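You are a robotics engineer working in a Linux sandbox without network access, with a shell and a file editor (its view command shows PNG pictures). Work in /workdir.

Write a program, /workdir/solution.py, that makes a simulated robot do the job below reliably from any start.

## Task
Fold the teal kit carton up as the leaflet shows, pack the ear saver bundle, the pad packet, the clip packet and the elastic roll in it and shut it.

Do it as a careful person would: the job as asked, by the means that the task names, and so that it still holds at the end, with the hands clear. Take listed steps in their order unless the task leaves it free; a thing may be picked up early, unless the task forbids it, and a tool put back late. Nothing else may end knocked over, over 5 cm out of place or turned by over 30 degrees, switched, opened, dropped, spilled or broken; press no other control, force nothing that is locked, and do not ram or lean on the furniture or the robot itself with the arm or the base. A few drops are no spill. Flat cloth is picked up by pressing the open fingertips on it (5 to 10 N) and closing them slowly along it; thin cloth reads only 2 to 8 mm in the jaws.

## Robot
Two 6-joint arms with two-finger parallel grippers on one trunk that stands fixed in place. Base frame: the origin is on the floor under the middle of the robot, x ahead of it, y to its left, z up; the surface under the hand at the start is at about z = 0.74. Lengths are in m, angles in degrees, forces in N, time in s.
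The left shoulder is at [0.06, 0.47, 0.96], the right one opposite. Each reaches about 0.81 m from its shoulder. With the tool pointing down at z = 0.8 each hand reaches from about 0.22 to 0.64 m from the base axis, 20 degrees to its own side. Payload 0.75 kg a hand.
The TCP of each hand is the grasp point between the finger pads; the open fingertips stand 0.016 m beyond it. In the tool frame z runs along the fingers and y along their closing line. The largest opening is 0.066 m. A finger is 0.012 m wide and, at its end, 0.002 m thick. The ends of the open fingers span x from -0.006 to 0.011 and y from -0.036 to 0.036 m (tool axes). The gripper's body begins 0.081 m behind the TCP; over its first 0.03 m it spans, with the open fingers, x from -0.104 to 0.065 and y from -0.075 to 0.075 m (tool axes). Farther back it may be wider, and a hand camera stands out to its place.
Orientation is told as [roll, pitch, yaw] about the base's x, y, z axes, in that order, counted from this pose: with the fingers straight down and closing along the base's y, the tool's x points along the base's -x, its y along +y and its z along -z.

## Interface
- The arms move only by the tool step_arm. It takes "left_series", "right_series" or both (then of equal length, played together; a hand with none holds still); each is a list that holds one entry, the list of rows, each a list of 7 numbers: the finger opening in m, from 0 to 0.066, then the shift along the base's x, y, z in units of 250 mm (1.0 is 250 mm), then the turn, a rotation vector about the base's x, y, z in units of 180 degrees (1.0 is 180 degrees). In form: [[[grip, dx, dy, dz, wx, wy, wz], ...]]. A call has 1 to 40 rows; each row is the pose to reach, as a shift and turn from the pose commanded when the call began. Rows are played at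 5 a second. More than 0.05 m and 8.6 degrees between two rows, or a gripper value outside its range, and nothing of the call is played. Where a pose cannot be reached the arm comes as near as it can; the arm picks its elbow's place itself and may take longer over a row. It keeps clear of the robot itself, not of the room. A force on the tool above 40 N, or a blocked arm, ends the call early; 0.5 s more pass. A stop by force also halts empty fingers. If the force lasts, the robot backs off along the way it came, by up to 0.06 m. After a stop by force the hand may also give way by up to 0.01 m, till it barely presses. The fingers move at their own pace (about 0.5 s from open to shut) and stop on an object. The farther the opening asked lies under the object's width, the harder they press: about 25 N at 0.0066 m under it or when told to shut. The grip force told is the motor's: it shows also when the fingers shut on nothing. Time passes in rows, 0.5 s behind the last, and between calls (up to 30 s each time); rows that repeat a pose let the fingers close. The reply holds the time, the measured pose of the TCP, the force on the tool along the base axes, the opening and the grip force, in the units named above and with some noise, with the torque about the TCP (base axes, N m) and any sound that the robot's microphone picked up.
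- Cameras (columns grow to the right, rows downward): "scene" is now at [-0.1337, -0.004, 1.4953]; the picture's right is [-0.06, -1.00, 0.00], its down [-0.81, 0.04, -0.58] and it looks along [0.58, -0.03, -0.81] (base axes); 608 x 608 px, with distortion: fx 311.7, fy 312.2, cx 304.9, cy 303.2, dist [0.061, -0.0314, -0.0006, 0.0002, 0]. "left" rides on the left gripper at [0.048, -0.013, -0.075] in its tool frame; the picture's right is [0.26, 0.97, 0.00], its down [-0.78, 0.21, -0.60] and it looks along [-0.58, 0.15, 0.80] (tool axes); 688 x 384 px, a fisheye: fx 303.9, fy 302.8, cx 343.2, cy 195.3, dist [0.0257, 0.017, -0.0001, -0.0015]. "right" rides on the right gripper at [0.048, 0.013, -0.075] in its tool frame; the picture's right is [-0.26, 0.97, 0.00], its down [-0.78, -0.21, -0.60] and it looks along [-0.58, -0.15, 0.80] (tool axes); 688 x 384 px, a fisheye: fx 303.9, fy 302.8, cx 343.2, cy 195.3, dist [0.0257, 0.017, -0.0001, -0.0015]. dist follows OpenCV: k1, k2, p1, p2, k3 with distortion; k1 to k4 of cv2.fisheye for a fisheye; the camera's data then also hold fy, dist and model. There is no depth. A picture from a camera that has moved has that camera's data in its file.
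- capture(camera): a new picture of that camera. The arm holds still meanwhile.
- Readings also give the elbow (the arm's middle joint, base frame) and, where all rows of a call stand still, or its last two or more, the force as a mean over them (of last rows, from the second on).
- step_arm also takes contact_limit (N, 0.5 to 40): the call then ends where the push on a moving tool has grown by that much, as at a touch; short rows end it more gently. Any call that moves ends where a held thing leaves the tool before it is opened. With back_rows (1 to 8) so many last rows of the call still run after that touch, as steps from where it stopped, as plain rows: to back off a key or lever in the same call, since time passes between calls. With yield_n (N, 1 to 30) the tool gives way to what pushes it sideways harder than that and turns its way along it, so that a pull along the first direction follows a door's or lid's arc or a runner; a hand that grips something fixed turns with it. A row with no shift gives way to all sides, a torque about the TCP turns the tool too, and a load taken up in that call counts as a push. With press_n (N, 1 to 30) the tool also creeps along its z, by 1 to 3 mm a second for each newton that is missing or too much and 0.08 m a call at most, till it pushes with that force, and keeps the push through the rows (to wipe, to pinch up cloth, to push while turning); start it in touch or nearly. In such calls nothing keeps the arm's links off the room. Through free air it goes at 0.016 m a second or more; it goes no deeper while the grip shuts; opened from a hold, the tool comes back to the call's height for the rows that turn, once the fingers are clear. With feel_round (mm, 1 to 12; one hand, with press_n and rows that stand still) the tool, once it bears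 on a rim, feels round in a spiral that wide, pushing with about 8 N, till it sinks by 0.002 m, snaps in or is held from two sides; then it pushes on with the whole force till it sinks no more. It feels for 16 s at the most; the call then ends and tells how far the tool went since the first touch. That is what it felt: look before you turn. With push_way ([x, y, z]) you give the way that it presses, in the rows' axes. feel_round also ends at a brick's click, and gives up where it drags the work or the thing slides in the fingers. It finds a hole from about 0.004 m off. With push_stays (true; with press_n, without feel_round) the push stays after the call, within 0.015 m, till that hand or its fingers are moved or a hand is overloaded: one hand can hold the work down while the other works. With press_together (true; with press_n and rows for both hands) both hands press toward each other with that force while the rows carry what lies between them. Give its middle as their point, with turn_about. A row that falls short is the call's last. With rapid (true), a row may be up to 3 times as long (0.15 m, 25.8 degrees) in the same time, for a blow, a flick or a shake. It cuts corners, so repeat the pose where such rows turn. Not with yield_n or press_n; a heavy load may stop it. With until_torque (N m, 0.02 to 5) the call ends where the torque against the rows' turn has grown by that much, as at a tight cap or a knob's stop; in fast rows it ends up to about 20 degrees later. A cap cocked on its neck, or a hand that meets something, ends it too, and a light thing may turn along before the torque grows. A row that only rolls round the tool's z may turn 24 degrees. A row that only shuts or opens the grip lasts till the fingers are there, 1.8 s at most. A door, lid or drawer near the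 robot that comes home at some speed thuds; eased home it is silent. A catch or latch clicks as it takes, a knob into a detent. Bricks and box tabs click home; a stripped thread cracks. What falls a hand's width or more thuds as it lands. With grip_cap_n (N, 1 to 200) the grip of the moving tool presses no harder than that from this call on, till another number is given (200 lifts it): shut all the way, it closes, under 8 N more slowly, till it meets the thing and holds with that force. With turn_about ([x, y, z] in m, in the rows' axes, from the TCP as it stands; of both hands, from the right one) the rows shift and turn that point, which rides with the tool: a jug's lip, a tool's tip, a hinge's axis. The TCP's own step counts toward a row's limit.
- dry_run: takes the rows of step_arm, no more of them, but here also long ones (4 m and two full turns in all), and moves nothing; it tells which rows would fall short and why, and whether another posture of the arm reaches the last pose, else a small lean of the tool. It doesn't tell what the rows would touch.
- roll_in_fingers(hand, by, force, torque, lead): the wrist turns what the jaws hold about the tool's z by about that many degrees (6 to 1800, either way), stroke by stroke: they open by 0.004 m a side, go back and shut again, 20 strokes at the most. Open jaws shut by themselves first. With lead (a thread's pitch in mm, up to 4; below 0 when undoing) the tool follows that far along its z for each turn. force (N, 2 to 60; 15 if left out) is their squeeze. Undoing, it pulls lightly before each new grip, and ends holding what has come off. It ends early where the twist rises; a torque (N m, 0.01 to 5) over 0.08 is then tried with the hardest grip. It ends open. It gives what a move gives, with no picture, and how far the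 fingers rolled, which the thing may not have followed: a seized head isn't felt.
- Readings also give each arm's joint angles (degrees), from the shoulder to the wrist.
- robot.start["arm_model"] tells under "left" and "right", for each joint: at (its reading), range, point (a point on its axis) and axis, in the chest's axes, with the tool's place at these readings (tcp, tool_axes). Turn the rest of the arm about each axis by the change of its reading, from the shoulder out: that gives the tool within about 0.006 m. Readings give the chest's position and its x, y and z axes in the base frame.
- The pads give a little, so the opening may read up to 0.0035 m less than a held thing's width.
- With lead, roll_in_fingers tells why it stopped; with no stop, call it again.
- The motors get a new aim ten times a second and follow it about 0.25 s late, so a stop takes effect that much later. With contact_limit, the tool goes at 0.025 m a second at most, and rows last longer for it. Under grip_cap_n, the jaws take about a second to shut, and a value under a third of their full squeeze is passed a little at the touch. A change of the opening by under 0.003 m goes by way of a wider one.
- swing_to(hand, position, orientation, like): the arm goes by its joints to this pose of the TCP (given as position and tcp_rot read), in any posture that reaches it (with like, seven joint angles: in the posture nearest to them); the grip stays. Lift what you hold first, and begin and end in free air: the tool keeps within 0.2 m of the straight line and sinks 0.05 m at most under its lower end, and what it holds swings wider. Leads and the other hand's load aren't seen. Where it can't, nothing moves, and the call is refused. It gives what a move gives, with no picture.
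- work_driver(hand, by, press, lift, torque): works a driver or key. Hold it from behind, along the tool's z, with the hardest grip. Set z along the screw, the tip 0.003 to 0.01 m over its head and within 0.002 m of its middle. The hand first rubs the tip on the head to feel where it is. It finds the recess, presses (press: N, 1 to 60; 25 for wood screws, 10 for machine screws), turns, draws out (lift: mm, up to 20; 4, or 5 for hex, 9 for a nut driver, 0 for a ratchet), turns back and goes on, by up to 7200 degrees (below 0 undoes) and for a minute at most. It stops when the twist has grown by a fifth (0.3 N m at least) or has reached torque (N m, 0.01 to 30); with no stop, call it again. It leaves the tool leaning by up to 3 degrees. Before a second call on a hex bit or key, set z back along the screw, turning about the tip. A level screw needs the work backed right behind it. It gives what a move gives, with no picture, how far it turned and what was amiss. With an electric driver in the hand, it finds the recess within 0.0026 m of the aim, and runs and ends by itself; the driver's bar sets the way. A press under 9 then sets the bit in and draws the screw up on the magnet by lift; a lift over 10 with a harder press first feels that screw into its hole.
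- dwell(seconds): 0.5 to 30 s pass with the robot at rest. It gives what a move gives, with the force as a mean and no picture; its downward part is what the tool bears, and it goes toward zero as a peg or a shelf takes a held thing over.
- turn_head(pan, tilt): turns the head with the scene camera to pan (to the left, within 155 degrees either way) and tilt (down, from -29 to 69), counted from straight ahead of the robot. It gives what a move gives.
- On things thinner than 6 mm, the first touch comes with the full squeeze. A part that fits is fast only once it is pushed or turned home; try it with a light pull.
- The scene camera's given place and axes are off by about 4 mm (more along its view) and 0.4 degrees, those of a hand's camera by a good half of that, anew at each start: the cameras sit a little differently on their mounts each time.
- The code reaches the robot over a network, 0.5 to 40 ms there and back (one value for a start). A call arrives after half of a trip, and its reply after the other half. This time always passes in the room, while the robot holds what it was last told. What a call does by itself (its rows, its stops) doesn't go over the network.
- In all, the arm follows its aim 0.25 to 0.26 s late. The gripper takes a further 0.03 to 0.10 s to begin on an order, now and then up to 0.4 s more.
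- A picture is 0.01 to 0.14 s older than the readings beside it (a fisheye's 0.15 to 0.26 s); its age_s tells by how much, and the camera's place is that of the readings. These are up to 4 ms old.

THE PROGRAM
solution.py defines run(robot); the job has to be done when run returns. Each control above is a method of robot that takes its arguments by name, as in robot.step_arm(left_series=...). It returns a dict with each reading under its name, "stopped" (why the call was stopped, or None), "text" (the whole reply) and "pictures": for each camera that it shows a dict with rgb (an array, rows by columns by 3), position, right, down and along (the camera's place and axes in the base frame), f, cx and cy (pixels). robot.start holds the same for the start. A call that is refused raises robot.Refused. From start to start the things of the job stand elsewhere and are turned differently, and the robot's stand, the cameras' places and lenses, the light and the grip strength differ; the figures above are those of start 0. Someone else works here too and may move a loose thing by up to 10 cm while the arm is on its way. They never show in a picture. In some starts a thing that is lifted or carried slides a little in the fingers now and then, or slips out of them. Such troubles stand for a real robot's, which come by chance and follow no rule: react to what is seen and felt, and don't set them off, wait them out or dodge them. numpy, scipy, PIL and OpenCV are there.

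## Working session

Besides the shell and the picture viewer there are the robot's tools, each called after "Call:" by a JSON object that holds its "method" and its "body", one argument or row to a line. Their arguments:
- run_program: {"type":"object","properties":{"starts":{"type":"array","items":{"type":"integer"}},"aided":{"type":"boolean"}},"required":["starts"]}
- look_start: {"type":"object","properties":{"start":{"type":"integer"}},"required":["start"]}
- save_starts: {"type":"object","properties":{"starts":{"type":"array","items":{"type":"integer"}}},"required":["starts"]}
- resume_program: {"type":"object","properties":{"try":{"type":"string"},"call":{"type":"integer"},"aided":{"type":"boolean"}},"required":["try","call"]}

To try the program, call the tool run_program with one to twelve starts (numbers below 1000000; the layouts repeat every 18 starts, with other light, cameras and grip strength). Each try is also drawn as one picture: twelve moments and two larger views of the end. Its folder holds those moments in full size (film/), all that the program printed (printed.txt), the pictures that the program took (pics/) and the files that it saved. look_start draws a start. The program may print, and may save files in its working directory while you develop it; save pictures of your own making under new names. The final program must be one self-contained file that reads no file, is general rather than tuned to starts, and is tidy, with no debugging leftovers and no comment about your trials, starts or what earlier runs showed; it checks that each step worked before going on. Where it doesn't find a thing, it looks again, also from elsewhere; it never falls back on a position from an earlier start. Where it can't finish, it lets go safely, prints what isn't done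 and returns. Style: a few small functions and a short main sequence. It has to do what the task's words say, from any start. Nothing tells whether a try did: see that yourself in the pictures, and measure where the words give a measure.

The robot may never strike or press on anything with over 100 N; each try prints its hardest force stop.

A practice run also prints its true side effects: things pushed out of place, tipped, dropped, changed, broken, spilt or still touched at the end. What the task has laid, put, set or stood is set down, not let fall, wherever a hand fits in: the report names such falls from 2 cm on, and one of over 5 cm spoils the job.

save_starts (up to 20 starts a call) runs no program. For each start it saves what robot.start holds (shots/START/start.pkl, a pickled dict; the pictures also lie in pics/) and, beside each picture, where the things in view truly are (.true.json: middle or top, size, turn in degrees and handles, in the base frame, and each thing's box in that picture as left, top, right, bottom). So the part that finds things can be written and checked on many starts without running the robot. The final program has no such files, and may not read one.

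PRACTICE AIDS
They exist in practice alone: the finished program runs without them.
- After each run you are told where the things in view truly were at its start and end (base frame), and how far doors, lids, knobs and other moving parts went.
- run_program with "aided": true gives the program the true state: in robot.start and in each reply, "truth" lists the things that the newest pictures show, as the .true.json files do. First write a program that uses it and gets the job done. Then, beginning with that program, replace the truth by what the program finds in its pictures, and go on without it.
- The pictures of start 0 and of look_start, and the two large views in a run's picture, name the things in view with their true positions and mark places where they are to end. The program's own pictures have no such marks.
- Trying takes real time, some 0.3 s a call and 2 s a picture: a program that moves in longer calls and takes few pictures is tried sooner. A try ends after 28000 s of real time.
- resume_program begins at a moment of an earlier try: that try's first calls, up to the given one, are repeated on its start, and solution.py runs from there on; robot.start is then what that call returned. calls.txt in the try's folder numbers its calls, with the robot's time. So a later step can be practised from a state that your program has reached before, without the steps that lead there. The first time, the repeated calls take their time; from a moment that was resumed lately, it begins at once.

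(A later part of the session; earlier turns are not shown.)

```bash
cd /workdir; for d in runs/11[234]_start*; do echo "$d: $(grep -E ' edge | grip r| bent r' $d/out.txt | sed -E 's/ C[0-9].*//' | awk '{ $1=""; printf "%s |", $0}' | cut -c1-420)"; done
```

```text
runs/112_start318: 
runs/112_start319:  edge -0.2 r e2,-1,1 F-3 g48.3/1 | grip r e-2,-2,0 F6 g46.3/27 | bent r e-1,0,0 F-2 g46.3/28 ls=18 lbe=-2 | edge 0.2 r e-2,0,1 F1 g48.0/1 | grip r e1,0,0 F1 g46.3/28 | bent r e0,0,0 F0 g46.3/28 rs=18 |
runs/112_start320:  edge 0.4 r e3,-1,1 F-2 g48.4/1 | grip r e-2,-3,-1 F5 g46.5/21 | bent r e-1,0,1 F0 g37.9/0 ls=19 | edge -0.5 r e-1,-1,0 F-1 g48.2/1 | grip r e2,0,-1 F1 g46.3/22 | bent r e1,1,-1 F-4 g46.3/22 rs=18 |
runs/112_start321:  edge 0.5 r e2,0,1 F-3 g48.2/1 lbe=2 | grip r e-2,-1,0 F4 g46.5/26 | bent r e0,3,0 F-3 g46.5/25 ls=17 lbe=-2 | edge 0.1 r e-2,0,0 F0 g48.8/1 | grip r e1,0,0 F3 g46.5/25 | bent r e0,0,0 F0 g46.5/25 rs=18 |
runs/112_start322:  edge -3.2 r e2,-1,1 F-3 g48.1/0 | grip r e-4,-2,-3 F3 g46.4/24 | bent r e-2,1,-1 F-1 g46.4/24 ls=17 lbe=-2 | edge -1.9 r e-3,0,0 F0 g48.3/1 | grip r e-1,-1,-2 F0 g46.4/24 | bent r e-1,-1,-1 F-3 g46.4/24 rs=18 |
runs/112_start323:  edge -3.6 r e2,-1,1 F-2 g48.3/1 | grip r e-4,-2,-4 F4 g46.4/27 | bent r e-2,0,-2 F-3 g46.4/27 ls=18 | edge -2.0 r e-1,0,0 F2 g48.6/1 | grip r e0,-1,-3 F0 g46.4/33 | bent r e0,-1,-2 F-4 g46.4/32 rs=18 |
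runs/112_start324:  edge -0.4 r e2,-1,0 F-1 g47.8/0 | grip r e-3,-2,-1 F7 g46.3/27 | bent r e-1,1,0 F-1 g46.3/27 ls=17 lbe=-3 | edge 0.4 r e-3,-1,0 F1 g48.4/2 | grip r e0,-1,0 F6 g46.3/28 | bent r e0,-1,0 F1 g46.3/28 rs=18 |
runs/112_start325:  edge -1.6 r e2,-1,0 F-1 g49.0/1 | grip r e-2,-1,-1 F5 g46.5/17 | bent r e-1,0,0 F-1 g38.2/0 | edge -1.5 r e2,-1,0 F-2 g48.6/0 | grip r e-3,-2,-2 F5 g46.5/18 | bent r e0,1,1 F-2 g37.9/0 | edge -1.4 r e2,-1,0 F-2 g48.1/1 | grip r e-2,-2,-1 F4 g46.5/18 | bent r e-2,1,0 F0 g38.1/0 ls=2 | edge -1.3 r e2,-2,1 F-1 g48.8/1 | grip r e-2,-3,-2 F5 g46.5/20 | bent r e-1,0,-1 F-2 g46.5/21 ls=17 | edge -1.1 r e-2,-1,0 F0 g48.0/0 
runs/112_start326:  edge 0.6 r e2,0,0 F-3 g47.9/0 | grip r e-3,-1,1 F8 g46.6/20 | bent r e-1,-1,-1 F0 g38.8/2 ls=13 | edge 0.6 r e-2,-1,0 F2 g48.5/2 | grip r e1,-1,0 F2 g46.6/20 | bent r e0,-1,0 F1 g46.6/20 rs=17 |
runs/112_start327:  edge -2.0 r e0,-1,0 F-3 g47.9/1 | grip r e-4,-2,-3 F4 g46.2/28 | bent r e-2,1,-1 F-2 g46.2/28 ls=17 lbe=-2 | edge -1.1 r e-3,0,0 F3 g49.1/2 | grip r e-1,0,-1 F0 g46.2/33 | bent r e-1,0,-1 F-1 g46.2/33 rs=18 |
runs/112_start328:  edge -1.6 r e2,-2,0 F-1 g48.1/1 | grip r e-3,-2,-2 F3 g46.4/23 | bent r e-1,0,0 F-4 g46.4/22 ls=17 lbe=-3 | edge -0.6 r e-2,-1,0 F0 g49.1/1 | grip r e0,-1,-1 F0 g46.4/26 | bent r e0,-1,-1 F-3 g46.4/26 rs=18 |
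runs/112_start329:  edge -0.9 r e3,-1,2 F-2 g48.3/1 | grip r e-2,-3,-1 F4 g46.3/26 | bent r e-1,0,-1 F-2 g46.3/27 ls=17 lbe=-2 | edge -0.2 r e-2,-1,0 F0 g48.2/1 | grip r e1,-1,0 F2 g46.3/27 | bent r e0,0,-1 F-3 g46.3/26 rs=18 |
runs/113_start330:  edge 0.6 r e2,-1,1 F-2 g48.4/0 | grip r e-2,-1,0 F6 g46.3/27 | bent r e0,1,1 F-2 g46.3/27 ls=17 lbe=-3 | edge -0.1 r e-7,-2,1 F0 g48.1/0 | grip r e1,-1,0 F0 g46.3/27 | bent r e1,-1,0 F-2 g46.3/26 rs=18 |
runs/113_start331:  edge -1.2 r e2,-1,1 F-2 g48.2/1 | grip r e-3,-2,-1 F4 g46.3/27 | bent r e-1,0,-1 F-1 g46.3/26 ls=17 lbe=-2 | edge -0.1 r e-2,0,0 F2 g49.0/2 | grip r e0,0,0 F7 g46.3/33 | bent r e0,0,-1 F-3 g46.3/32 rs=18 |
runs/113_start332:  edge -0.5 r e2,0,0 F-4 g48.4/1 | grip r e-3,-2,-1 F4 g46.4/27 | bent r e-1,1,0 F-2 g46.4/27 ls=18 lbe=-3 | edge 0.6 r e-3,-1,0 F3 g48.0/1 | grip r e1,-1,1 F1 g46.4/28 | bent r e1,0,0 F0 g46.4/28 rs=18 |
runs/113_start333:  edge -0.1 r e2,-1,2 F-1 g48.4/0 lbe=2 | grip r e-2,-1,0 F6 g46.4/21 | bent r e-1,1,0 F-3 g46.4/21 lbe=-2 ls=17 | edge -0.1 r e-2,-1,0 F0 g48.0/1 | grip r e0,-1,0 F3 g46.4/24 | bent r e0,0,0 F-3 g46.4/24 rs=18 |
runs/113_start334:  edge -0.2 r e1,-1,0 F-1 g48.3/0 | grip r e-3,-2,0 F3 g46.2/27 | bent r e-2,1,0 F-4 g46.2/27 ls=17 lbe=-2 | edge -0.0 r e-3,-1,0 F0 g49.0/2 | grip r e0,-1,0 F4 g46.2/33 | bent r e0,-1,-1 F-1 g46.2/32 rs=18 |
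runs/113_start335:  edge -3.8 r e2,-1,0 F-1 g48.1/1 | grip r e-4,-3,-4 F5 g46.4/27 | bent r e-2,0,-2 F-4 g46.4/28 ls=18 lbe=-2 | edge -1.7 r e-4,0,0 F7 g48.7/3 | grip r e0,0,-2 F3 g46.4/28 | bent r e0,0,-1 F-4 g46.4/28 rs=18 |
runs/113_start336:  edge -0.3 r e3,-1,0 F-2 g48.3/1 | grip r e-2,-2,-1 F5 g46.5/27 | bent r e-1,1,1 F-1 g46.5/28 ls=17 lbe=-3 | edge 0.7 r e-2,0,0 F2 g49.2/2 | grip r e0,-1,1 F3 g46.2/32 | bent r e0,-1,1 F1 g46.2/33 rs=18 |
runs/113_start337:  edge -0.4 r e2,-2,0 F-1 g48.4/1 | grip r e-1,-2,-1 F7 g46.4/27 | bent r e-1,0,-1 F-1 g46.4/27 ls=17 | edge 0.2 r e-2,-1,1 F-1 g48.4/1 | grip r e1,-1,0 F6 g46.2/33 | bent r e1,-1,0 F0 g46.4/32 rs=18 |
runs/113_start338:  edge 1.5 r e3,-1,1 F-2 g48.3/1 | grip r e0,-1,1 F5 g46.2/27 | bent r e0,2,1 F-2 g46.2/27 ls=17 lbe=-2 | edge 0.5 r e-4,-1,0 F2 g48.6/0 | grip r e2,0,0 F4 g46.2/33 | bent r e1,0,0 F0 g46.2/33 rs=18 |
runs/113_start340:  edge 1.6 r e2,0,2 F-2 g48.3/1 lbe=2 | grip r e-2,-1,1 F8 g46.4/21 lbe=0 | bent r e0,1,1 F-3 g46.4/22 ls=17 lbe=-1 | edge 0.4 r e-2,0,0 F-1 g48.5/0 | grip r e1,0,0 F8 g46.4/20 | bent r e1,1,0 F-2 g46.4/20 rs=17 |
runs/113_start341:  edge -3.9 r e2,0,1 F-2 g48.4/2 | grip r e-5,-2,-4 F4 g46.5/27 | bent r e-2,1,-3 F-2 g46.5/26 ls=17 lbe=-2 | edge -2.0 r e-2,0,0 F3 g48.4/2 | grip r e0,-1,-2 F0 g46.2/28 | bent r e0,-1,0 F-2 g46.2/27 rs=18 |
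runs/113_start344:  edge 0.3 r e2,0,1 F-3 g48.4/2 | grip r e-2,-1,0 F6 g46.4/28 | bent r e-1,2,0 F0 g46.2/27 lbe=-3 ls=17 | edge 0.5 r e-3,-1,0 F6 g49.3/3 | grip r e2,-2,0 F5 g46.2/33 | bent r e1,-1,0 F-1 g46.2/32 rs=18 |
runs/114_start325:  edge -0.6 r e2,-1,0 F-4 g48.6/1 | grip r e-3,-3,-1 F4 g46.6/18 | bent r e1,1,2 F-1 g38.2/0 | edge -0.9 r e3,-1,0 F-2 g48.4/1 | grip r e-2,-2,-1 F9 g46.5/17 | bent r e-1,0,0 F-2 g38.2/0 | edge -0.9 r e3,-1,1 F-2 g48.6/1 | grip r e-2,-2,-1 F4 g46.5/18 | bent r e0,-1,0 F-1 g37.9/0 | edge -0.8 r e2,-2,2 F-2 g48.4/1 lbe=3 | grip r e-3,-3,-1 F4 g46.5/17 lbe=0 | bent r e0,0,1 F0 g38.1/0 | edge -1.0 r e3,0,1 F-2 g48.4/1 | g
runs/114_start328:  edge -1.4 r e2,-1,1 F-2 g48.3/2 lbe=2 | grip r e-3,-2,-2 F3 g46.4/22 | bent r e-1,1,0 F-3 g46.4/22 ls=17 lbe=-2 | edge -0.8 r e-3,0,0 F0 g48.1/1 | grip r e0,-1,-1 F0 g46.4/22 | bent r e0,-1,-1 F-2 g46.4/21 rs=18 |
runs/114_start335:  edge -2.4 r e3,-1,-1 F-3 g48.4/1 | grip r e-4,-3,-4 F0 g46.4/26 | bent r e-1,0,-1 F-1 g46.4/27 ls=18 bw=-2 lbe=-3 | edge -1.5 r e-2,0,0 F-1 g48.7/0 | grip r e0,-1,-2 F0 g46.4/32 | bent r e0,0,-2 F-5 g46.4/33 rs=18 |
runs/114_start340:  edge 0.8 r e3,0,1 F-2 g48.3/1 | grip r e-2,-2,0 F5 g46.4/20 | bent r e-1,1,0 F-3 g46.4/21 ls=17 lbe=-2 | edge 0.2 r e-2,-1,0 F0 g48.7/1 | grip r e0,-1,0 F7 g46.4/21 | bent r e0,-1,0 F0 g46.4/21 rs=17 |
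runs/114_start341:  edge -3.7 r e2,0,1 F-2 g48.4/1 lbe=2 | grip r e-4,-2,-4 F3 g46.5/28 | bent r e-2,2,-2 F-3 g46.5/28 ls=18 lbe=-0 | edge -2.1 r e-5,0,0 F5 g48.4/3 | grip r e0,-1,-2 F0 g46.2/29 | bent r e0,-1,-1 F-4 g46.2/28 rs=18 |
runs/114_start344:  edge 0.8 r e3,0,1 F-3 g48.4/1 | grip r e-2,-1,1 F5 g46.4/27 | bent r e-1,2,1 F-2 g46.2/27 lbe=-3 ls=17 | edge 0.6 r e-1,-1,0 F0 g48.4/0 | grip r e2,-1,0 F3 g46.2/33 | bent r e1,-1,1 F0 g46.2/33 rs=18 |
runs/114_start345:  edge -1.5 r e2,-1,1 F-2 g48.1/1 | grip r e-3,-2,-2 F4 g46.4/28 | bent r e-1,1,-1 F-1 g46.3/28 ls=17 lbe=-3 | edge -0.6 r e-2,-1,0 F1 g48.3/2 | grip r e0,0,-1 F0 g46.3/28 | bent r e0,0,-1 F-3 g46.3/28 rs=18 |
runs/114_start347:  edge -2.0 r e1,-1,2 F-2 g48.5/0 | grip r e-3,-2,-2 F4 g46.6/16 | bent r e0,1,0 F-1 g38.0/0 | edge -2.1 r e2,-1,1 F-2 g48.3/1 | grip r e-3,-2,-2 F3 g46.6/18 | bent r e-1,0,0 F-1 g37.8/0 | edge -2.4 r e2,-1,2 F-1 g48.3/1 lbe=2 | grip r e-3,-2,-2 F2 g46.6/17 lbe=0 | bent r e-1,1,1 F0 g38.2/0 | edge -2.4 r e2,-1,2 F-2 g48.3/0 | grip r e-2,-3,-2 F3 g46.6/17 | bent r e-2,0,0 F0 g38.0/0 | edge -2.4 r e2,-1,2 F-1 g48.5/1 lb
runs/114_start351:  edge 0.3 r e1,0,0 F-2 g48.3/1 | grip r e-2,0,0 F8 g46.5/22 | bent r e-1,2,-1 F0 g46.5/22 lbe=-2 ls=16 | edge -0.1 r e-3,0,0 F6 g49.0/2 | grip r e0,0,0 F5 g46.5/21 | bent r e-1,0,0 F-3 g46.5/21 rs=17 |
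runs/114_start353:  edge -2.5 r e2,-1,0 F-2 g48.4/1 | grip r e-3,-2,-2 F3 g46.5/21 | bent r e-2,1,-2 F-4 g46.5/21 ls=17 | edge -0.8 r e-3,-1,0 F0 g47.8/0 | grip r e0,-1,-1 F4 g46.4/21 | bent r e-1,-1,0 F-2 g46.4/21 rs=18 |
runs/114_start357:  edge -0.1 r e3,-1,0 F-2 g48.5/1 | grip r e-2,-2,0 F5 g46.2/27 | bent r e0,1,0 F-1 g46.2/26 ls=17 lbe=-2 | edge -0.3 r e-2,0,0 F0 g48.5/0 | grip r e1,0,-1 F1 g46.2/32 | bent r e1,0,-1 F-3 g46.2/32 rs=18 |
runs/114_start358:  edge 1.6 r e1,-1,0 F-3 g48.1/0 | grip r e-2,-1,1 F9 g46.3/22 | bent r e-1,2,1 F-2 g46.3/23 ls=17 lbe=-3 | edge 0.6 r e-3,0,1 F5 g48.9/2 | grip r e-1,0,1 F14 g46.3/22 | bent r e0,0,0 F0 g46.3/23 rs=18 |
```

```bash
cd /workdir; cat src/c_see.py src/d_bench.py src/x_debug.py src/g_main.py
```

```text
# ---------------------------------------------------------------- seeing

CELL = 0.0025
GRID = np.stack(np.meshgrid(np.arange(0, 0.8, CELL), np.arange(-0.9, 0.54, CELL), indexing='ij'), -1)


def frame(place, axes):
    return np.r_[np.c_[axes, place], [[0, 0, 0, 1]]]


def nudge(change):
    return frame(change[:3], Rotation.from_rotvec(change[3:]).as_matrix())


def drawn(outlines):
    """A map of the table that is true inside these outlines."""
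    chart = np.zeros(GRID.shape[:2], np.uint8)
    for outline in outlines:
        cells = (np.asarray(outline)[:, :2] - GRID[0, 0])[:, ::-1] / CELL
        cv2.fillConvexPoly(chart, cv2.convexHull(np.round(cells * 16).astype(np.int32)), 1, shift=4)
    return chart > 0


def widened(chart, margin):
    return cv2.dilate(chart.astype(np.uint8), cv2.getStructuringElement(cv2.MORPH_ELLIPSE, (1 + 2 * round(margin / CELL),) * 2)) > 0


def large(chart):
    """Those patches of a map that are larger than any part of the kit."""
    patches, _ = ndimage.label(chart)
    return chart & (np.bincount(patches.ravel())[patches] * CELL ** 2 > 0.007)


def marked(chart, points):
    cells = np.clip(np.round((points[..., :2] - GRID[0, 0]) / CELL), 0, np.subtract(chart.shape, 1)).astype(int)
    return chart[cells[..., 0], cells[..., 1]]


def tealness(rgb):
    return (np.minimum(rgb[..., 1], rgb[..., 2]) - rgb[..., 0]) / (rgb.sum(-1) + 30)


class Camera:
    def __init__(self, name, hand=None):
        self.name, self.hand, self.error, self.wood = name, hand, np.zeros(6), (190, 153, 103)


class View:
    """A picture, the place of its camera and the edges of the teal faces in it."""

    def __init__(self, camera, picture):
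        self.camera, self.picture, self.rgb = camera, picture, picture['rgb'].astype(np.float32)
        self.mount = frame(picture['position'], np.transpose([picture[k] for k in ('right', 'down', 'along')]))
        if camera.hand:
            self.joints, self.gap = camera.hand.read_joints(), camera.hand.width
            self.mount = np.linalg.inv(frame(*forward(camera.name, self.joints))) @ self.mount
        self.pose = self.reckoned_pose()
        self.certainty = np.zeros((6, 6))

    def reckoned_pose(self):
        hand, pose = self.camera.hand, self.mount @ nudge(self.camera.error)
        return frame(*forward(hand.side, self.joints + hand.offsets)) @ pose if hand else pose

    def project(self, points, pose=None):
        pose, lens, k = self.pose if pose is None else pose, self.picture, self.picture['dist']
        x, y, z = np.moveaxis((points - pose[:3, 3]) @ pose[:3, :3], -1, 0)
        if lens['model'] == 'fisheye':
            radius = np.hypot(x, y) + 1e-12
            angle = np.arctan2(radius, z)
            u, v = np.array([x, y]) / radius * angle * np.polyval([*k[::-1], 1], np.minimum(angle, 1.6) ** 2)
        else:
            x, y = x / z, y / z
            r2 = x * x + y * y
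            scale = np.polyval([k[4], k[1], k[0], 1], r2) + 2 * k[2] * y + 2 * k[3] * x
            u, v = x * scale + k[3] * r2, y * scale + k[2] * r2
        return np.stack([lens['cx'] + lens['f'] * u, lens['cy'] + lens['fy'] * v], -1)

    @cached_property
    def colours(self):
        """Maps of the table that tell where each colour shows, judged against the wood; overexposure is taken as warm."""
        pixels = self.project(np.dstack([GRID, np.full(GRID.shape[:2], TABLE)])).astype(np.float32)
        chart = cv2.remap(np.where(self.fingers()[..., None], np.nan, self.rgb), pixels, None, cv2.INTER_LINEAR,
                          borderValue=(np.nan,) * 3)
        chart[GRID[..., 0] < max(DECK[0], self.cast(DECK)[0]) + 0.003] = np.nan
        for channel, gain in ((1, 1.36), (0, 1.2)):
            clipped = chart[..., channel] > 245
            chart[clipped, channel] = np.maximum(chart[clipped, channel], chart[clipped, channel + 1] * gain)
        middle = chart[(abs(GRID - (0.41, -0.05)) < (0.15, 0.4)).all(-1)]
        warm = middle[(np.diff(middle).max(1) < -0.03 * middle.sum(1)) & (middle.sum(1) > 200)]
        if len(warm) > 2000:
            self.camera.wood = np.median(warm, 0)
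        chart = chart / self.camera.wood * (0.41, 0.34, 0.25)
        light = chart.sum(-1)
        r, g, b = np.moveaxis(chart, -1, 0) / np.maximum(light, 0.45)
        dark = (light < 0.5) & (np.ptp([r, g, b], axis=0) < 0.13)
        arms = ndimage.binary_propagation(dark & (abs(GRID - (0.38, 0.1)) > (0.3, 0.36)).any(-1), mask=dark)
        return {'wood': (abs(r - b - 0.185) < 0.077) & (abs(g - b - 0.1) < 0.058) & (light > 0.45),
                'teal': (b - r > 0.08) & (abs(g - b) < 0.06),
                'purple': (b - g > 0.05) & (r > g),
                'yellow': np.where(abs(r - g - 0.07) < 0.08, np.clip(((g - b - 0.11) * light) / 0.08, 0, 1), 0),
                'green': (g - r > 0.04) & (g - b > 0.06),
                'black': dark & ~arms & ~large(dark)}

    def cast(self, points):
        """Where the points show in those maps."""
        eye = self.pose[:3, 3]
        return eye + (points - eye) * (TABLE - eye[2]) / (points[..., 2:] - eye[2])

    def fingers(self):
        mask = np.zeros(self.rgb.shape[:2], np.uint8)
        for side in (-1, 1) if self.camera.hand else ():
            slices = [self.project(np.array([(0.002 + x * (0.009 + 0.2 * back), side * (self.gap / 2 + y), TCP_TO_TIP - back)
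                                             for x in (-1, 1) for y in (-0.001, 0.004 + 0.6 * back)]), self.mount)
                      for back in np.linspace(0, 0.08, 6)]
            for pair in zip(slices, slices[1:]):
                cv2.fillConvexPoly(mask, cv2.convexHull(np.vstack(pair).astype(np.int32)), 1)
        return cv2.dilate(mask, np.ones((21, 21))) > 0

    @cached_property
    def edges(self):
        """Pixels where teal borders on table, paper or a cut edge, and the direction out of the teal at each."""
        smooth = cv2.GaussianBlur(self.rgb, (0, 0), 0.7)
        warmth = self.rgb[..., 0] - self.rgb[..., 1:].mean(-1)
        slope = np.dstack([ndimage.gaussian_filter(warmth, 1.1, order) for order in ((0, 1), (1, 0))])
        steep = np.linalg.norm(slope, axis=-1)
        rows, columns = np.nonzero((steep > 4) & ~self.fingers())
        pixels, out = np.c_[columns, rows], slope[rows, columns] / steep[rows, columns, None]

        def probe(image, distance):
            return ndimage.map_coordinates(image, (pixels + out * distance).T[::-1], order=1)

        before, peak, after = (probe(steep, d) for d in (-1, 0, 1))
        teal, red = tealness(smooth), probe(smooth[..., 0], 2.5) / np.percentile(smooth[..., 0], 90)
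        good = ((peak > before) & (peak >= after) & (probe(teal, -2.5) > 0.08) & (probe(teal, 2.5) < 0.02)
                & ((red > 0.6) | (red > 0.25) & (probe(teal, 2.5) < -0.1)))
        shift = (after - before)[good] / (2 * (2 * peak - before - after)[good])
        return pixels[good] + out[good] * shift[:, None], out[good]

    def match(self, carton, reach):
        """Pairs edge pixels with rim points within reach; gives these, their normals in the picture and the misses."""
        index, points, outward = carton.edges_seen_from(self.pose[:3, 3])
        pixels = self.project(points)
        face = carton.frames[0][RIM.panel[index], :, 2]
        along, out = (self.project(points + way * 1e-4) - pixels for way in (np.cross(face, outward), outward))
        normals = along[:, ::-1] * (1, -1) / (np.linalg.norm(along, axis=1, keepdims=True) + 1e-12)
        normals *= np.sign((normals * out).sum(1, keepdims=True))
        seen, seen_out = self.edges
        distance, k = cKDTree(np.c_[pixels, normals * (6 + reach)]).query(np.c_[seen, seen_out * (6 + reach)])
        near = distance < reach + (5 if self.camera.hand else 2)
        k = k[near]
        return index[k], points[k], normals[k], ((seen[near] - pixels[k]) * normals[k]).sum(1)


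def fit(carton, views, reaches, slack, give):
    """Moves the carton, its folds and the cameras until the rim lies on the edges seen.

    slack tells for each view, in m and radians, and give for the folds, in degrees, how far off they may have been.
    """
    count = len(PANELS) + 2
    spread = np.concatenate([[0.05, 0.05, 15], np.broadcast_to(give, count - 3), np.repeat(slack, 3)])
    total = np.zeros(len(spread))
    for reach in reaches:
        normal, pull = np.diag(spread ** -2), -total / spread ** 2
        for i, view in enumerate(views):
            within = reach if view.camera.hand else max(1.5, reach / 5)
            index, points, normals, misses = view.match(carton, within)
            pixels, axes, eye = view.project(points), view.pose[:3, :3], view.pose[:3, 3]
            slopes = np.stack([((view.project(points + way * 1e-5) - pixels) * normals).sum(1) / 1e-5 for way in np.eye(3)], 1)
            own = slice(count + 6 * i, count + 6 * i + 6)
            rates = np.zeros((len(misses), len(spread)))
            rates[:, :count] = carton.rates(index, points, slopes)
            rates[:, own] = -np.c_[slopes @ axes, np.cross(points - eye, slopes) @ axes]
            weighted = rates.T * np.clip(1 - (misses / within) ** 2, 0, 1) ** 2 / within ** 2
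            normal, pull, view.certainty = normal + weighted @ rates, pull + weighted @ misses, weighted[own] @ rates[:, own]
        step = np.linalg.solve(normal, pull)
        total, carton = total + step, carton.changed(*step[:count])
        for view, change in zip(views, step[count:].reshape(-1, 6)):
            view.pose = view.pose @ nudge(change)
    return carton


def turned(thing, most, step=4):
    return [thing.changed(0, 0, yaw) for yaw in range(-most, most + 1, step)]


def search(things, view, colour, rim=0):
    """Slides each thing's shape over the table to where it covers most of a colour and leaves least of it in a rim of cells.

    Returns the thing that fits best, moved there, or None if none fits anywhere.
    """
    ground = (view.colours['wood'] | view.colours['teal']) & (view.colours[colour] < 0.5)
    spectra = [np.fft.rfft2(cv2.GaussianBlur(chart * 1.0, (0, 0), 1)) for chart in (view.colours[colour], ground)]
    best = 0.0, 1, None
    for thing in things:
        shape = drawn(view.cast(outline) for outline in thing.outlines())
        templates = 2.0 * shape - widened(shape, rim * CELL), -0.7 * shape
        scores = np.fft.irfft2(sum(spectrum * np.fft.rfft2(t).conj() for spectrum, t in zip(spectra, templates)))
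        if scores.max() > best[0]:
            shift = np.unravel_index(np.fft.fftshift(scores).argmax(), shape.shape) - np.array(shape.shape) // 2
            best = scores.max(), shape.sum(), thing.changed(*shift * CELL, 0)
    search.score = best[0] / best[1]  # DEBUG
    return best[2] if best[0] > 0.18 * best[1] else None


def agreement(carton, views):
    """How much of the edges seen the carton's rim explains."""
    total = 0.0
    for view in views:
        _, points, _, misses = view.match(carton, 12 if view.camera.hand else 2)
        size = np.linalg.norm(points - view.pose[:3, 3], axis=1) / view.picture['f']
        total += np.clip(1 - (misses * size / 0.004) ** 2, 0, 1) @ size
    return total


def refold(carton, views, name):
    """The carton with one panel folded as far as explains the views best."""
    return max([carton] + [carton.folded({name: angle}) for angle in range(-30, 121, 6)],
               key=lambda c: agreement(c, views) + 0.012 * (c is carton))


def mismatch(carton, view):
    """The share of the carton's shape by which teal runs over it or bare table shows in it."""
    shape, teal = drawn(view.cast(outline) for outline in carton.outlines()), view.colours['teal']
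    over = ndimage.binary_propagation(shape & teal, mask=teal) & ~widened(shape, 0.012)
    return (over | view.colours['wood'] & ~widened(~shape, 0.012)).sum() / shape.sum()


def calibrate(cameras, views):
    """Finds the joints' offsets and the cameras' mounting errors from views fitted to the carton at rest.

    Returns how badly a typical view then agrees with its fit, in standard errors.
    """
    hands = [camera.hand for camera in cameras if camera.hand]
    spreads = ([np.repeat((0.003, 0.005) if camera.hand else (0.006, 0.008), 3) for camera in cameras]
               + [np.array([1.0, 1.0, 1.0, 2.0, 2.0, 2.0])] * len(hands) + [np.array([0.1, 0.1, 0, 0, 0, 0.1])])
    floor = np.diag(np.repeat((0.0003, 0.0015), 3) ** 2)
    weights = [np.linalg.inv(np.linalg.cholesky(np.linalg.inv(view.certainty + np.eye(6)) + floor)) for view in views]

    def misses(values):
        parts = iter(values.reshape(-1, 6) * spreads)
        for camera in cameras:
            camera.error = next(parts)
        for hand in hands:
            hand.offsets = next(parts)
        result, shift = [values], nudge(next(parts))
        for view, weight in zip(views, weights):
            miss = np.linalg.inv(shift @ view.pose) @ view.reckoned_pose()
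            result.append(weight @ np.r_[miss[:3, 3], (miss - miss.T)[[2, 0, 1], [1, 2, 0]] / 2])
        return np.concatenate(result)

    values = least_squares(misses, np.zeros(6 * len(spreads)), loss='soft_l1', f_scale=2, max_nfev=25).x
    say('cal', np.linalg.norm(misses(values)[len(values):].reshape(-1, 6), axis=1).round(1), *[h.offsets.round(1) for h in hands])  # DEBUG
    return np.median(np.linalg.norm(misses(values)[len(values):].reshape(-1, 6), axis=1))


def find_carton(guesses, views, doubtful=()):
    """The carton as the views show it, or None; the first view is the scene camera's."""
    carton = search(guesses, views[0], 'teal')
    if carton is None:
        return None
    slack = [(0.0007, 0.002) if view.camera.hand else (0.0015, 0.001) for view in views]
    carton = fit(carton, views[:1], [25, 15, 10], slack[:1], 0.5)
    carton = fit(carton, views, [14, 9], slack, 0.5)
    for name in doubtful:
        carton = refold(carton, views, name)
    carton = fit(carton, views, [12, 8, 5, 4, 3, 3], slack, [8 if name in doubtful else 3 for name in list(PANELS)[1:]])
    if mismatch(carton, views[0]) > 0.015: say('mismatch %.3f' % mismatch(carton, views[0]))  # DEBUG
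    return carton if mismatch(carton, views[0]) < 0.05 else None


def find_part(expected, view, within):
    """The part as the view shows it within that distance of where it is expected, or None."""
    part = expected
    for most, step in [(0, 1)] if part.round else [(84, 12), (16, 2)]:
        part = part and search(turned(part, most, step), view, part.colour, 7 if part.round else 4)
    return part if part and np.linalg.norm(part.middle - expected.middle) < within else None


# ---------------------------------------------------------------- the bench

# Poses to view the blank from: shift in cm, then heading, forward lean and sideways lean in degrees.
TOURS = {'left': [(5, -5, 7, -135, 0, -30), (-5, 5, 13, -135, 25, -30), (0, 0, 13, -90, 0, -30),
                  (0, 0, 7, -90, 25, 30), (-5, -5, 13, 0, 0, 30), (0, 0, 13, 45, -25, 30)],
         'right': [(0, -9, 7, -90, 25, 0), (0, 9, 7, -45, -25, -30), (5, -9, 7, 0, -25, -30),
                   (-5, 9, 7, 0, 25, 30), (-5, 9, 7, 90, 25, 0), (5, 0, 7, 90, 0, 30)]}


class Bench:
    """The robot and what it knows of the things on the table."""

    def __init__(self, robot):
        self.robot = robot
        self.hands = self.left, self.right = Hand(robot, 'left'), Hand(robot, 'right')
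        self.left.other, self.right.other = self.right, self.left
        self.cameras = {None: Camera('scene'), **{hand: Camera(hand.side, hand) for hand in self.hands}}
        self.carton = self.clutter = None
        self.parts = {}

    def view(self, hand=None):
        camera = self.cameras[hand]
        return View(camera, self.robot.capture(camera=camera.name)['pictures'][camera.name])

    def stand_by(self, *hands):
        """Takes the hands up and out of the scene camera's way."""
        for hand in hands or self.hands:
            hand.go(Aim([0.3, 0.85 * SHOULDER[hand.side][1], TABLE + 0.21], leaning(X, 0), 0.066), step=0.04, swing=8)

    def locate(self, hand, *doubtful):
        """Finds the carton anew with the scene camera and that hand's; returns how far off it was thought to be."""
        lids = [self.carton.folded({'back': back, 'lid': lid}) for back in range(0, 91, 15) for lid in range(0, 91, 15)]
        for most in (24, 88):
            for guesses, unsure in ((turned(self.carton, most), doubtful), (lids, ('back', 'lid', *doubtful))):
                found = find_carton(guesses, [self.view(), self.view(hand)], unsure)
                if found:
                    report(self, found, unsure)  # DEBUG
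                    off, self.carton = found.distance(self.carton), found
                    return off
            hand.rise(0.06)
            self.stand_by(hand)
        raise Failed('the carton is not to be seen')

    def survey(self, along=0.05, *doubtful):
        """Finds the carton with the right hand over it, and follows it if it is not where it was."""
        for _ in range(4):
            self.right.go(Aim(self.carton.at(0, along, 0.13), leaning(-self.carton.axes[:, 1], 0), 0.066))
            if self.locate(self.right, *doubtful) < 0.025:
                return self.carton
        raise Failed('the carton does not lie still')

    def find(self, kind):
        """Finds a part of the kit, from the head or else from the left hand at several places."""
        part = find_part(kind, self.view(), 0.3)
        for x, y in [(0.3, 0.2), (0.3, 0.04), (0.44, 0.08)]:
            if not part:
                self.left.go(Aim([x, y, TABLE + 0.19], leaning(X, -20), 0.066))
                part = find_part(kind, self.view(self.left), 0.3)
        if not part:
            raise Failed(f'the {kind.name} is not to be seen')
        self.parts[kind.name] = part
        report_part(self, part)  # DEBUG


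def tour(bench, hand, spot):
    for *shift, heading, lean, roll in TOURS[hand.side]:
        axes = leaning(toward(X, Y, heading), lean) @ turn(X, roll)
        hand.go(Aim(np.r_[spot, TABLE] + np.divide(shift, 100), axes, 0.066), step=0.04, swing=8)
        yield bench.view(hand)
    bench.stand_by(hand)


def learn_from(bench, carton, views):
    """Fits the views to the blank and the robot to the views, roughly and then finely; tells whether all agree."""
    for reaches in ([70, 50, 35, 25], []):
        for view in views:
            view.pose = view.reckoned_pose()
        bench.carton = carton = fit(carton, views, reaches + [18, 12, 8, 5, 3, 3],
                                    [(0.003, 0.004)] + [(0.015, 0.06)] * (len(views) - 1), 0.001)
        miss = calibrate(bench.cameras.values(), views)
    return miss < 4


def get_bearings(bench):
    """Finds the blank and learns, from views all round it, where the hands and the cameras truly are."""
    bench.left.take_stock()
    bench.stand_by()
    for pan in (-15, 15, 0):
        view = bench.view()
        carton = find_carton(turned(Carton(0.4, -0.2), 88), [view])
        if not carton:
            bench.robot.turn_head(pan=pan, tilt=54)
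            continue
        x, y, _ = carton.origin
        views = [view, *tour(bench, bench.left, (0.35, np.clip(y + 0.2, 0.04, 0.1))),
                 *tour(bench, bench.right, np.clip((x, y), (0.36, -0.26), (0.42, -0.2)))]
        again = find_carton(turned(carton, 24), [bench.view()])
        if again and again.distance(carton) < 0.003 and learn_from(bench, carton, views):
            return
    raise Failed('no steady view of the blank')


class Clutter:
    """Maps of all but the known things. The wary one takes large things for nearer, since a sheet hardly shows edge-on."""
    TALLEST = 0.18

    def __init__(self, view, known):
        ours = drawn(view.cast(outline) for thing in known for outline in thing.outlines())
        ours |= GRID[..., 0] < view.cast(DECK)[0] + 0.003
        things, eye = ndimage.binary_opening(~view.colours['wood'] & ~widened(ours, 0.012), iterations=2), view.pose[:2, 3]
        nearer = np.any([marked(large(things), eye + (GRID - eye) * scale) for scale in (1, 1.02, 1.04, 1.06, 1.08)], 0)
        self.view, self.plain = view, widened(things, 0.005)
        self.wary = self.plain | widened(nearer, 0.025)

    def leaves_room(self, places, corners, wary=True):
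        """Whether these corners stay clear, at each place, of the robot's deck and of all that may stand on the table."""
        points, chart = places[..., None, :] + corners, self.wary if wary else self.plain
        on_deck = (points[..., 0] < DECK[0]) & (points[..., 2] < DECK[2])
        in_clutter = (points[..., 2] < TABLE + self.TALLEST) & marked(chart, points) & marked(chart, self.view.cast(points))
        return ~(on_deck | in_clutter).any(-1)


def survey_table(bench):
    """Finds the parts of the kit and charts everything else that stands on the table."""
    view = bench.view()
    bench.carton = find_carton(turned(bench.carton, 88), [view]) or bench.carton
    for kind in KIT:
        bench.find(kind)
    bench.clutter = Clutter(view, [bench.carton, *bench.parts.values()])

import pickle, time, base64, zlib, traceback
LOG=[]; SEEN={}; TRUE={}; STATES={}; BASE=0; FIRST=0; STOP=99; STATE=None; EXTRA=[]; RESUMES={}
OUT=open('out.txt','w') if __name__!='dry' else None
def say(*a): print(*a,file=OUT,flush=True)
NM={('side',1):'right side',('side',-1):'left side',('wing',1):'right lid wing',('wing',-1):'left lid wing','front':'front wall','top':'wall top','inner':'inner wall','back':'back wall','lid':'lid','flap':'lid flap',**{('ear',s,e):f'{a} {b} ear' for s,a in((1,'right'),(-1,'left')) for e,b in((1,'back'),(-1,'front'))}}
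def short(n): return ''.join(w[0] for w in n.split())
def note(r): TRUE.update({t['name'].replace('teal kit carton','').strip():t for t in r.get('truth',[])})
class Spy:
    def __init__(s,robot): s.r=robot; s.start=robot.start; s.Refused=robot.Refused; note(s.start)
    def __getattr__(s,n):
        def f(**k):
            r=getattr(s.r,n)(**k); LOG.append((n,k,r)); note(r)
            if 'heard' in r: say('   SOUND',BASE+len(LOG),r['heard'])
            return r
        return f
def angs():
    T=TRUE; s=''
    for n,t in T.items():
        if 'now' in t and abs(t['now']-SEEN.get(n,0))>1.4: SEEN[n]=t['now']; s+=short(n)+'=%.0f '%t['now']
    if '' in T:
        c=np.r_[np.array(T['']['centre'])*1000,T['']['yaw']%360,T['']['tilt']]
        if abs(c-SEEN.get('C',0)).max()>1.8: SEEN['C']=c; s+='C%.0f,%.0f,%.0f/%.0f/%.0f'%tuple(c)
    return s
def rep(h,tag=''):
    say(BASE+len(LOG),tag,h.side[0],'e%.0f,%.0f,%.0f'%tuple(h.error().round(3)*1000+0),'F%d'%h.reply[h.side+'_contact_force'][2],'g%.1f/%.0f'%(h.width*1000,h.reply[h.side+'_grip_force']),angs())
def report(b,c,doubtful=()):
    s='%d see %.0f,%.0f/%.1f'%(BASE+len(LOG),*c.origin[:2]*1000,c.yaw); LOG[-1][2]['belief']=[(*x.origin[:2],x.yaw,x.folds) for x in (b.carton,c)],doubtful
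    if '' in TRUE: s+=' err %.0f,%.0f/%.1f'%(*(c.origin-TRUE['']['centre'])[:2]*1000,c.yaw-TRUE['']['yaw']%360)
    for k,n in NM.items():
        t=TRUE.get(n,{}).get('now')
        if k in doubtful or abs(c.folds[k]-(b.carton.folds[k] if t is None else t))>6: s+=' %s=%.0f'%(short(n),c.folds[k])+('' if t is None else '(%.0f)'%t)
    say(s)
def report_part(b,p):
    if not p: return say('  part not seen')
    t=TRUE.get(p.name); say('  ',p.name[:4],'%.0f,%.0f/%.0f s%.2f'%(p.x*1000,p.y*1000,p.yaw,search.score),'err %.0f,%.0f/%.0f z%.0f'%(*(p.middle-t['centre'])[:2]*1000,0 if p.round else (p.yaw-t['yaw']+90)%180-90,t['centre'][2]*1000-740) if t else '')
def state(b):
    c=b.carton
    return dict(off=[h.offsets for h in b.hands],aims=[vars(h.aim) for h in b.hands],err=[k.error for k in b.cameras.values()],carton=c and (*c.origin[:2],c.yaw,c.folds),parts={k:tuple(p) for k,p in b.parts.items()},clutter=b.clutter and (b.clutter.plain,b.clutter.wary),eye=b.clutter and b.clutter.view.pose,clicks=b.left.clicks)
def restore(b,s):
    for h,o in zip(b.hands,s['off']): h.offsets=o
    for k,e in zip(b.cameras.values(),s['err']): k.error=e
    b.carton=Carton(*s['carton']); b.parts={k:Part(*p) for k,p in s['parts'].items()}; b.clutter=Clutter.__new__(Clutter); b.clutter.plain,b.clutter.wary=s['clutter'] if len(s['clutter'])==2 else [s['clutter']]*2; b.left.clicks=s['clicks']
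    b.clutter.view=View.__new__(View); b.clutter.view.pose=s['eye']
    b.left.take_stock()
    for h,a in zip(b.hands,s['aims']): h.aim=h.aim.but(gap=a['gap'],squeeze=a['squeeze'])
    for h,a in zip(b.hands,s['aims']):
        if a['push'].any(): h.go(Aim(**a))
def mark(b,name):
    b.left.reply=b.right.reply=b.robot.dwell(seconds=0.5); STATES[name]=BASE+len(LOG),state(b); say('== mark',name,'call',BASE+len(LOG),'t',b.left.reply['clock'],angs())
def run(robot):
    global FIRST,BASE,STOP,STATE,EXTRA
    if robot.start['clock']>1: FIRST,BASE,STOP,STATE,EXTRA=RESUMES[min(RESUMES,key=lambda t:abs(t-robot.start['clock']))]
    b=Bench(Spy(robot))
    try:
        if STATE: restore(b,pickle.loads(zlib.decompress(base64.b64decode(STATE))))
        for i,(name,step) in enumerate(STEPS):
            if FIRST<=i<STOP: step(b); mark(b,i+1)
        for f in EXTRA: globals()[f](b)
    except Failed as e: say('FAILED',e)
    except Exception: say(traceback.format_exc())
    finally: pickle.dump((robot.start,LOG),open('log.pkl','wb')); pickle.dump({**STATES,'end':(0,state(b))},open('states.pkl','wb'))


# ---------------------------------------------------------------- the job

STEPS = [('find the blank', get_bearings), ('find the parts', survey_table), ('make room', make_room),
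         ('fold the sides', fold_sides), ('fold the ears', fold_ears), ('roll the front wall', roll_front_wall),
         ('lock its tabs', lock_tabs), ('raise the back wall', raise_back_wall), ('fold the wings and the flap', fold_lid),
         ('pack the parts', pack), ('shut the lid', shut_lid)]


def let_go(bench):
    for hand in bench.hands:
        with suppress(Failed, bench.robot.Refused):
            hand.take_stock()
            hand.open(min(0.066, hand.width + 0.02))
            hand.go(hand.aim.moved(-hand.aim.axes[:, 2] * 0.1))


def run(robot):
    bench = Bench(robot)
    for done, (_, step) in enumerate(STEPS):
        try:
            step(bench)
        except (Failed, robot.Refused) as trouble:
            let_go(bench)
            print(f'Stopped: {trouble}. Not done: {", ".join(name for name, _ in STEPS[done:])}.')
            return
    print('The carton is folded, packed and shut.')
```

```bash
cd /workdir; cat mk.py; echo ----; cat ex.py | head -40; echo ---; grep -E ' edge | grip r| bent r' runs/112_start325/out.txt; grep -E 'lid held|wing held|face|pinch' runs/112_start325/out.txt runs/114_start357/out.txt runs/114_start340/out.txt
```

```text
"""mk.py final | mk.py stop | mk.py run:mark:stop[:function] ... [extra.py]"""
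import sys,glob,pickle,base64,zlib
src=''.join(open(f).read().rstrip('\n')+'\n' for f in sorted(glob.glob('src/[a-g]_*.py')))
if sys.argv[1]=='final':
    src=''.join(l for l in src.splitlines(True) if '# DEBUG' not in l)
else:
    src+=open('src/x_debug.py').read()
    for a in sys.argv[1:]:
        if a.isdigit(): src+='STOP=%s\n'%a
        elif a.endswith('.py'): src+=open(a).read()
        else:
            run,key,stop,*f=a.split(':'); d=glob.glob('runs/'+run.replace('_','*')+'*')[0]
            call,s=pickle.load(open(d+'/states.pkl','rb'))[int(key) if key.isdigit() else key]
            t=[float(l.split()[6]) for l in open(d+'/out.txt') if l.startswith('== mark %s '%key)][0]
            src+='RESUMES[%r]=%r\n'%(t,(int(key) if key.isdigit() else 99,call,int(stop),base64.b64encode(zlib.compress(pickle.dumps(s))).decode(),f))
            print('resume',d[5:],call)
compile(src,'s','exec'); open('solution.py','w').write(src)
----
def along_front(bench, way, step=0.008):
    import itertools
    for stage,g in itertools.groupby(way):
        bench.left.go(*[astride_front(bench.carton, *stage)]*len(list(g)), step=step, swing=min(7, 500 * step), cap=200)
        if step<0.01: rep(bench.left,str(stage).replace(' ','')+' Fy%d'%bench.left.reply['left_contact_force'][1])
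---
142 edge -1.6 r e2,-1,0 F-1 g49.0/1 
144 grip r e-2,-1,-1 F5 g46.5/17 C425,-147,741/174/0
149 bent r e-1,0,0 F-1 g38.2/0 C427,-147,741/175/0
159 edge -1.5 r e2,-1,0 F-2 g48.6/0 
161 grip r e-3,-2,-2 F5 g46.5/18 C424,-147,741/174/0
166 bent r e0,1,1 F-2 g37.9/0 C426,-147,741/176/0
176 edge -1.4 r e2,-1,0 F-2 g48.1/1 
178 grip r e-2,-2,-1 F4 g46.5/18 
183 bent r e-2,1,0 F0 g38.1/0 ls=2 
193 edge -1.3 r e2,-2,1 F-1 g48.8/1 
195 grip r e-2,-3,-2 F5 g46.5/20 C424,-148,742/175/0
196 bent r e-1,0,-1 F-2 g46.5/21 ls=17 
204 edge -1.1 r e-2,-1,0 F0 g48.0/0 
206 grip r e0,-1,-1 F0 g46.5/18 
207 bent r e-1,-1,-1 F-4 g46.5/18 rs=16 rbe=2 
runs/112_start325/out.txt:224 face r e-3,-1,1 F12 g2.4/22 rs=131 rbe=0 C407,-147,741/176/0
runs/112_start325/out.txt:257 face r e1,-3,1 F8 g2.9/8 ls=129 
runs/112_start325/out.txt:345 pinch l e8,0,10 F2 g11.4/21 wt=70 iw=107 
runs/112_start325/out.txt:412 lid held r e-1,-2,0 F-1 g2.2/22 l=11 
runs/112_start325/out.txt:418 wing held r e0,-1,1 F0 g1.9/21 bw=55 
runs/112_start325/out.txt:431 wing held r e1,0,1 F-1 g2.1/21 bw=56 
runs/114_start357/out.txt:141 face r e-3,-1,1 F12 g1.9/33 rs=134 C400,-153,741/183/0
runs/114_start357/out.txt:179 face r e2,-2,1 F8 g2.2/33 ls=131 C393,-154,741/179/0
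runs/114_start357/out.txt:280 pinch l e4,0,9 F0 g10.7/32 wt=69 iw=109 
runs/114_start357/out.txt:318 lid held r e0,-2,-1 F-1 g1.9/33 l=11 
runs/114_start357/out.txt:324 wing held r e1,-2,2 F0 g1.9/32 
runs/114_start357/out.txt:337 wing held r e1,1,0 F0 g1.9/33 bw=56 
runs/114_start340/out.txt:142 face r e-3,0,1 F11 g2.9/6 rs=130 C408,-152,741/175/0
runs/114_start340/out.txt:176 face r e3,-3,1 F5 g2.5/17 ls=130 
runs/114_start340/out.txt:268 pinch l e-1,-5,10 F0 g16.2/25 wt=84 iw=82 
runs/114_start340/out.txt:319 lid held r e0,-1,1 F-2 g2.1/25 l=12 
runs/114_start340/out.txt:325 wing held r e0,-1,1 F1 g2.1/25 
runs/114_start340/out.txt:344 wing held r e0,0,-1 F1 g2.1/25 
```

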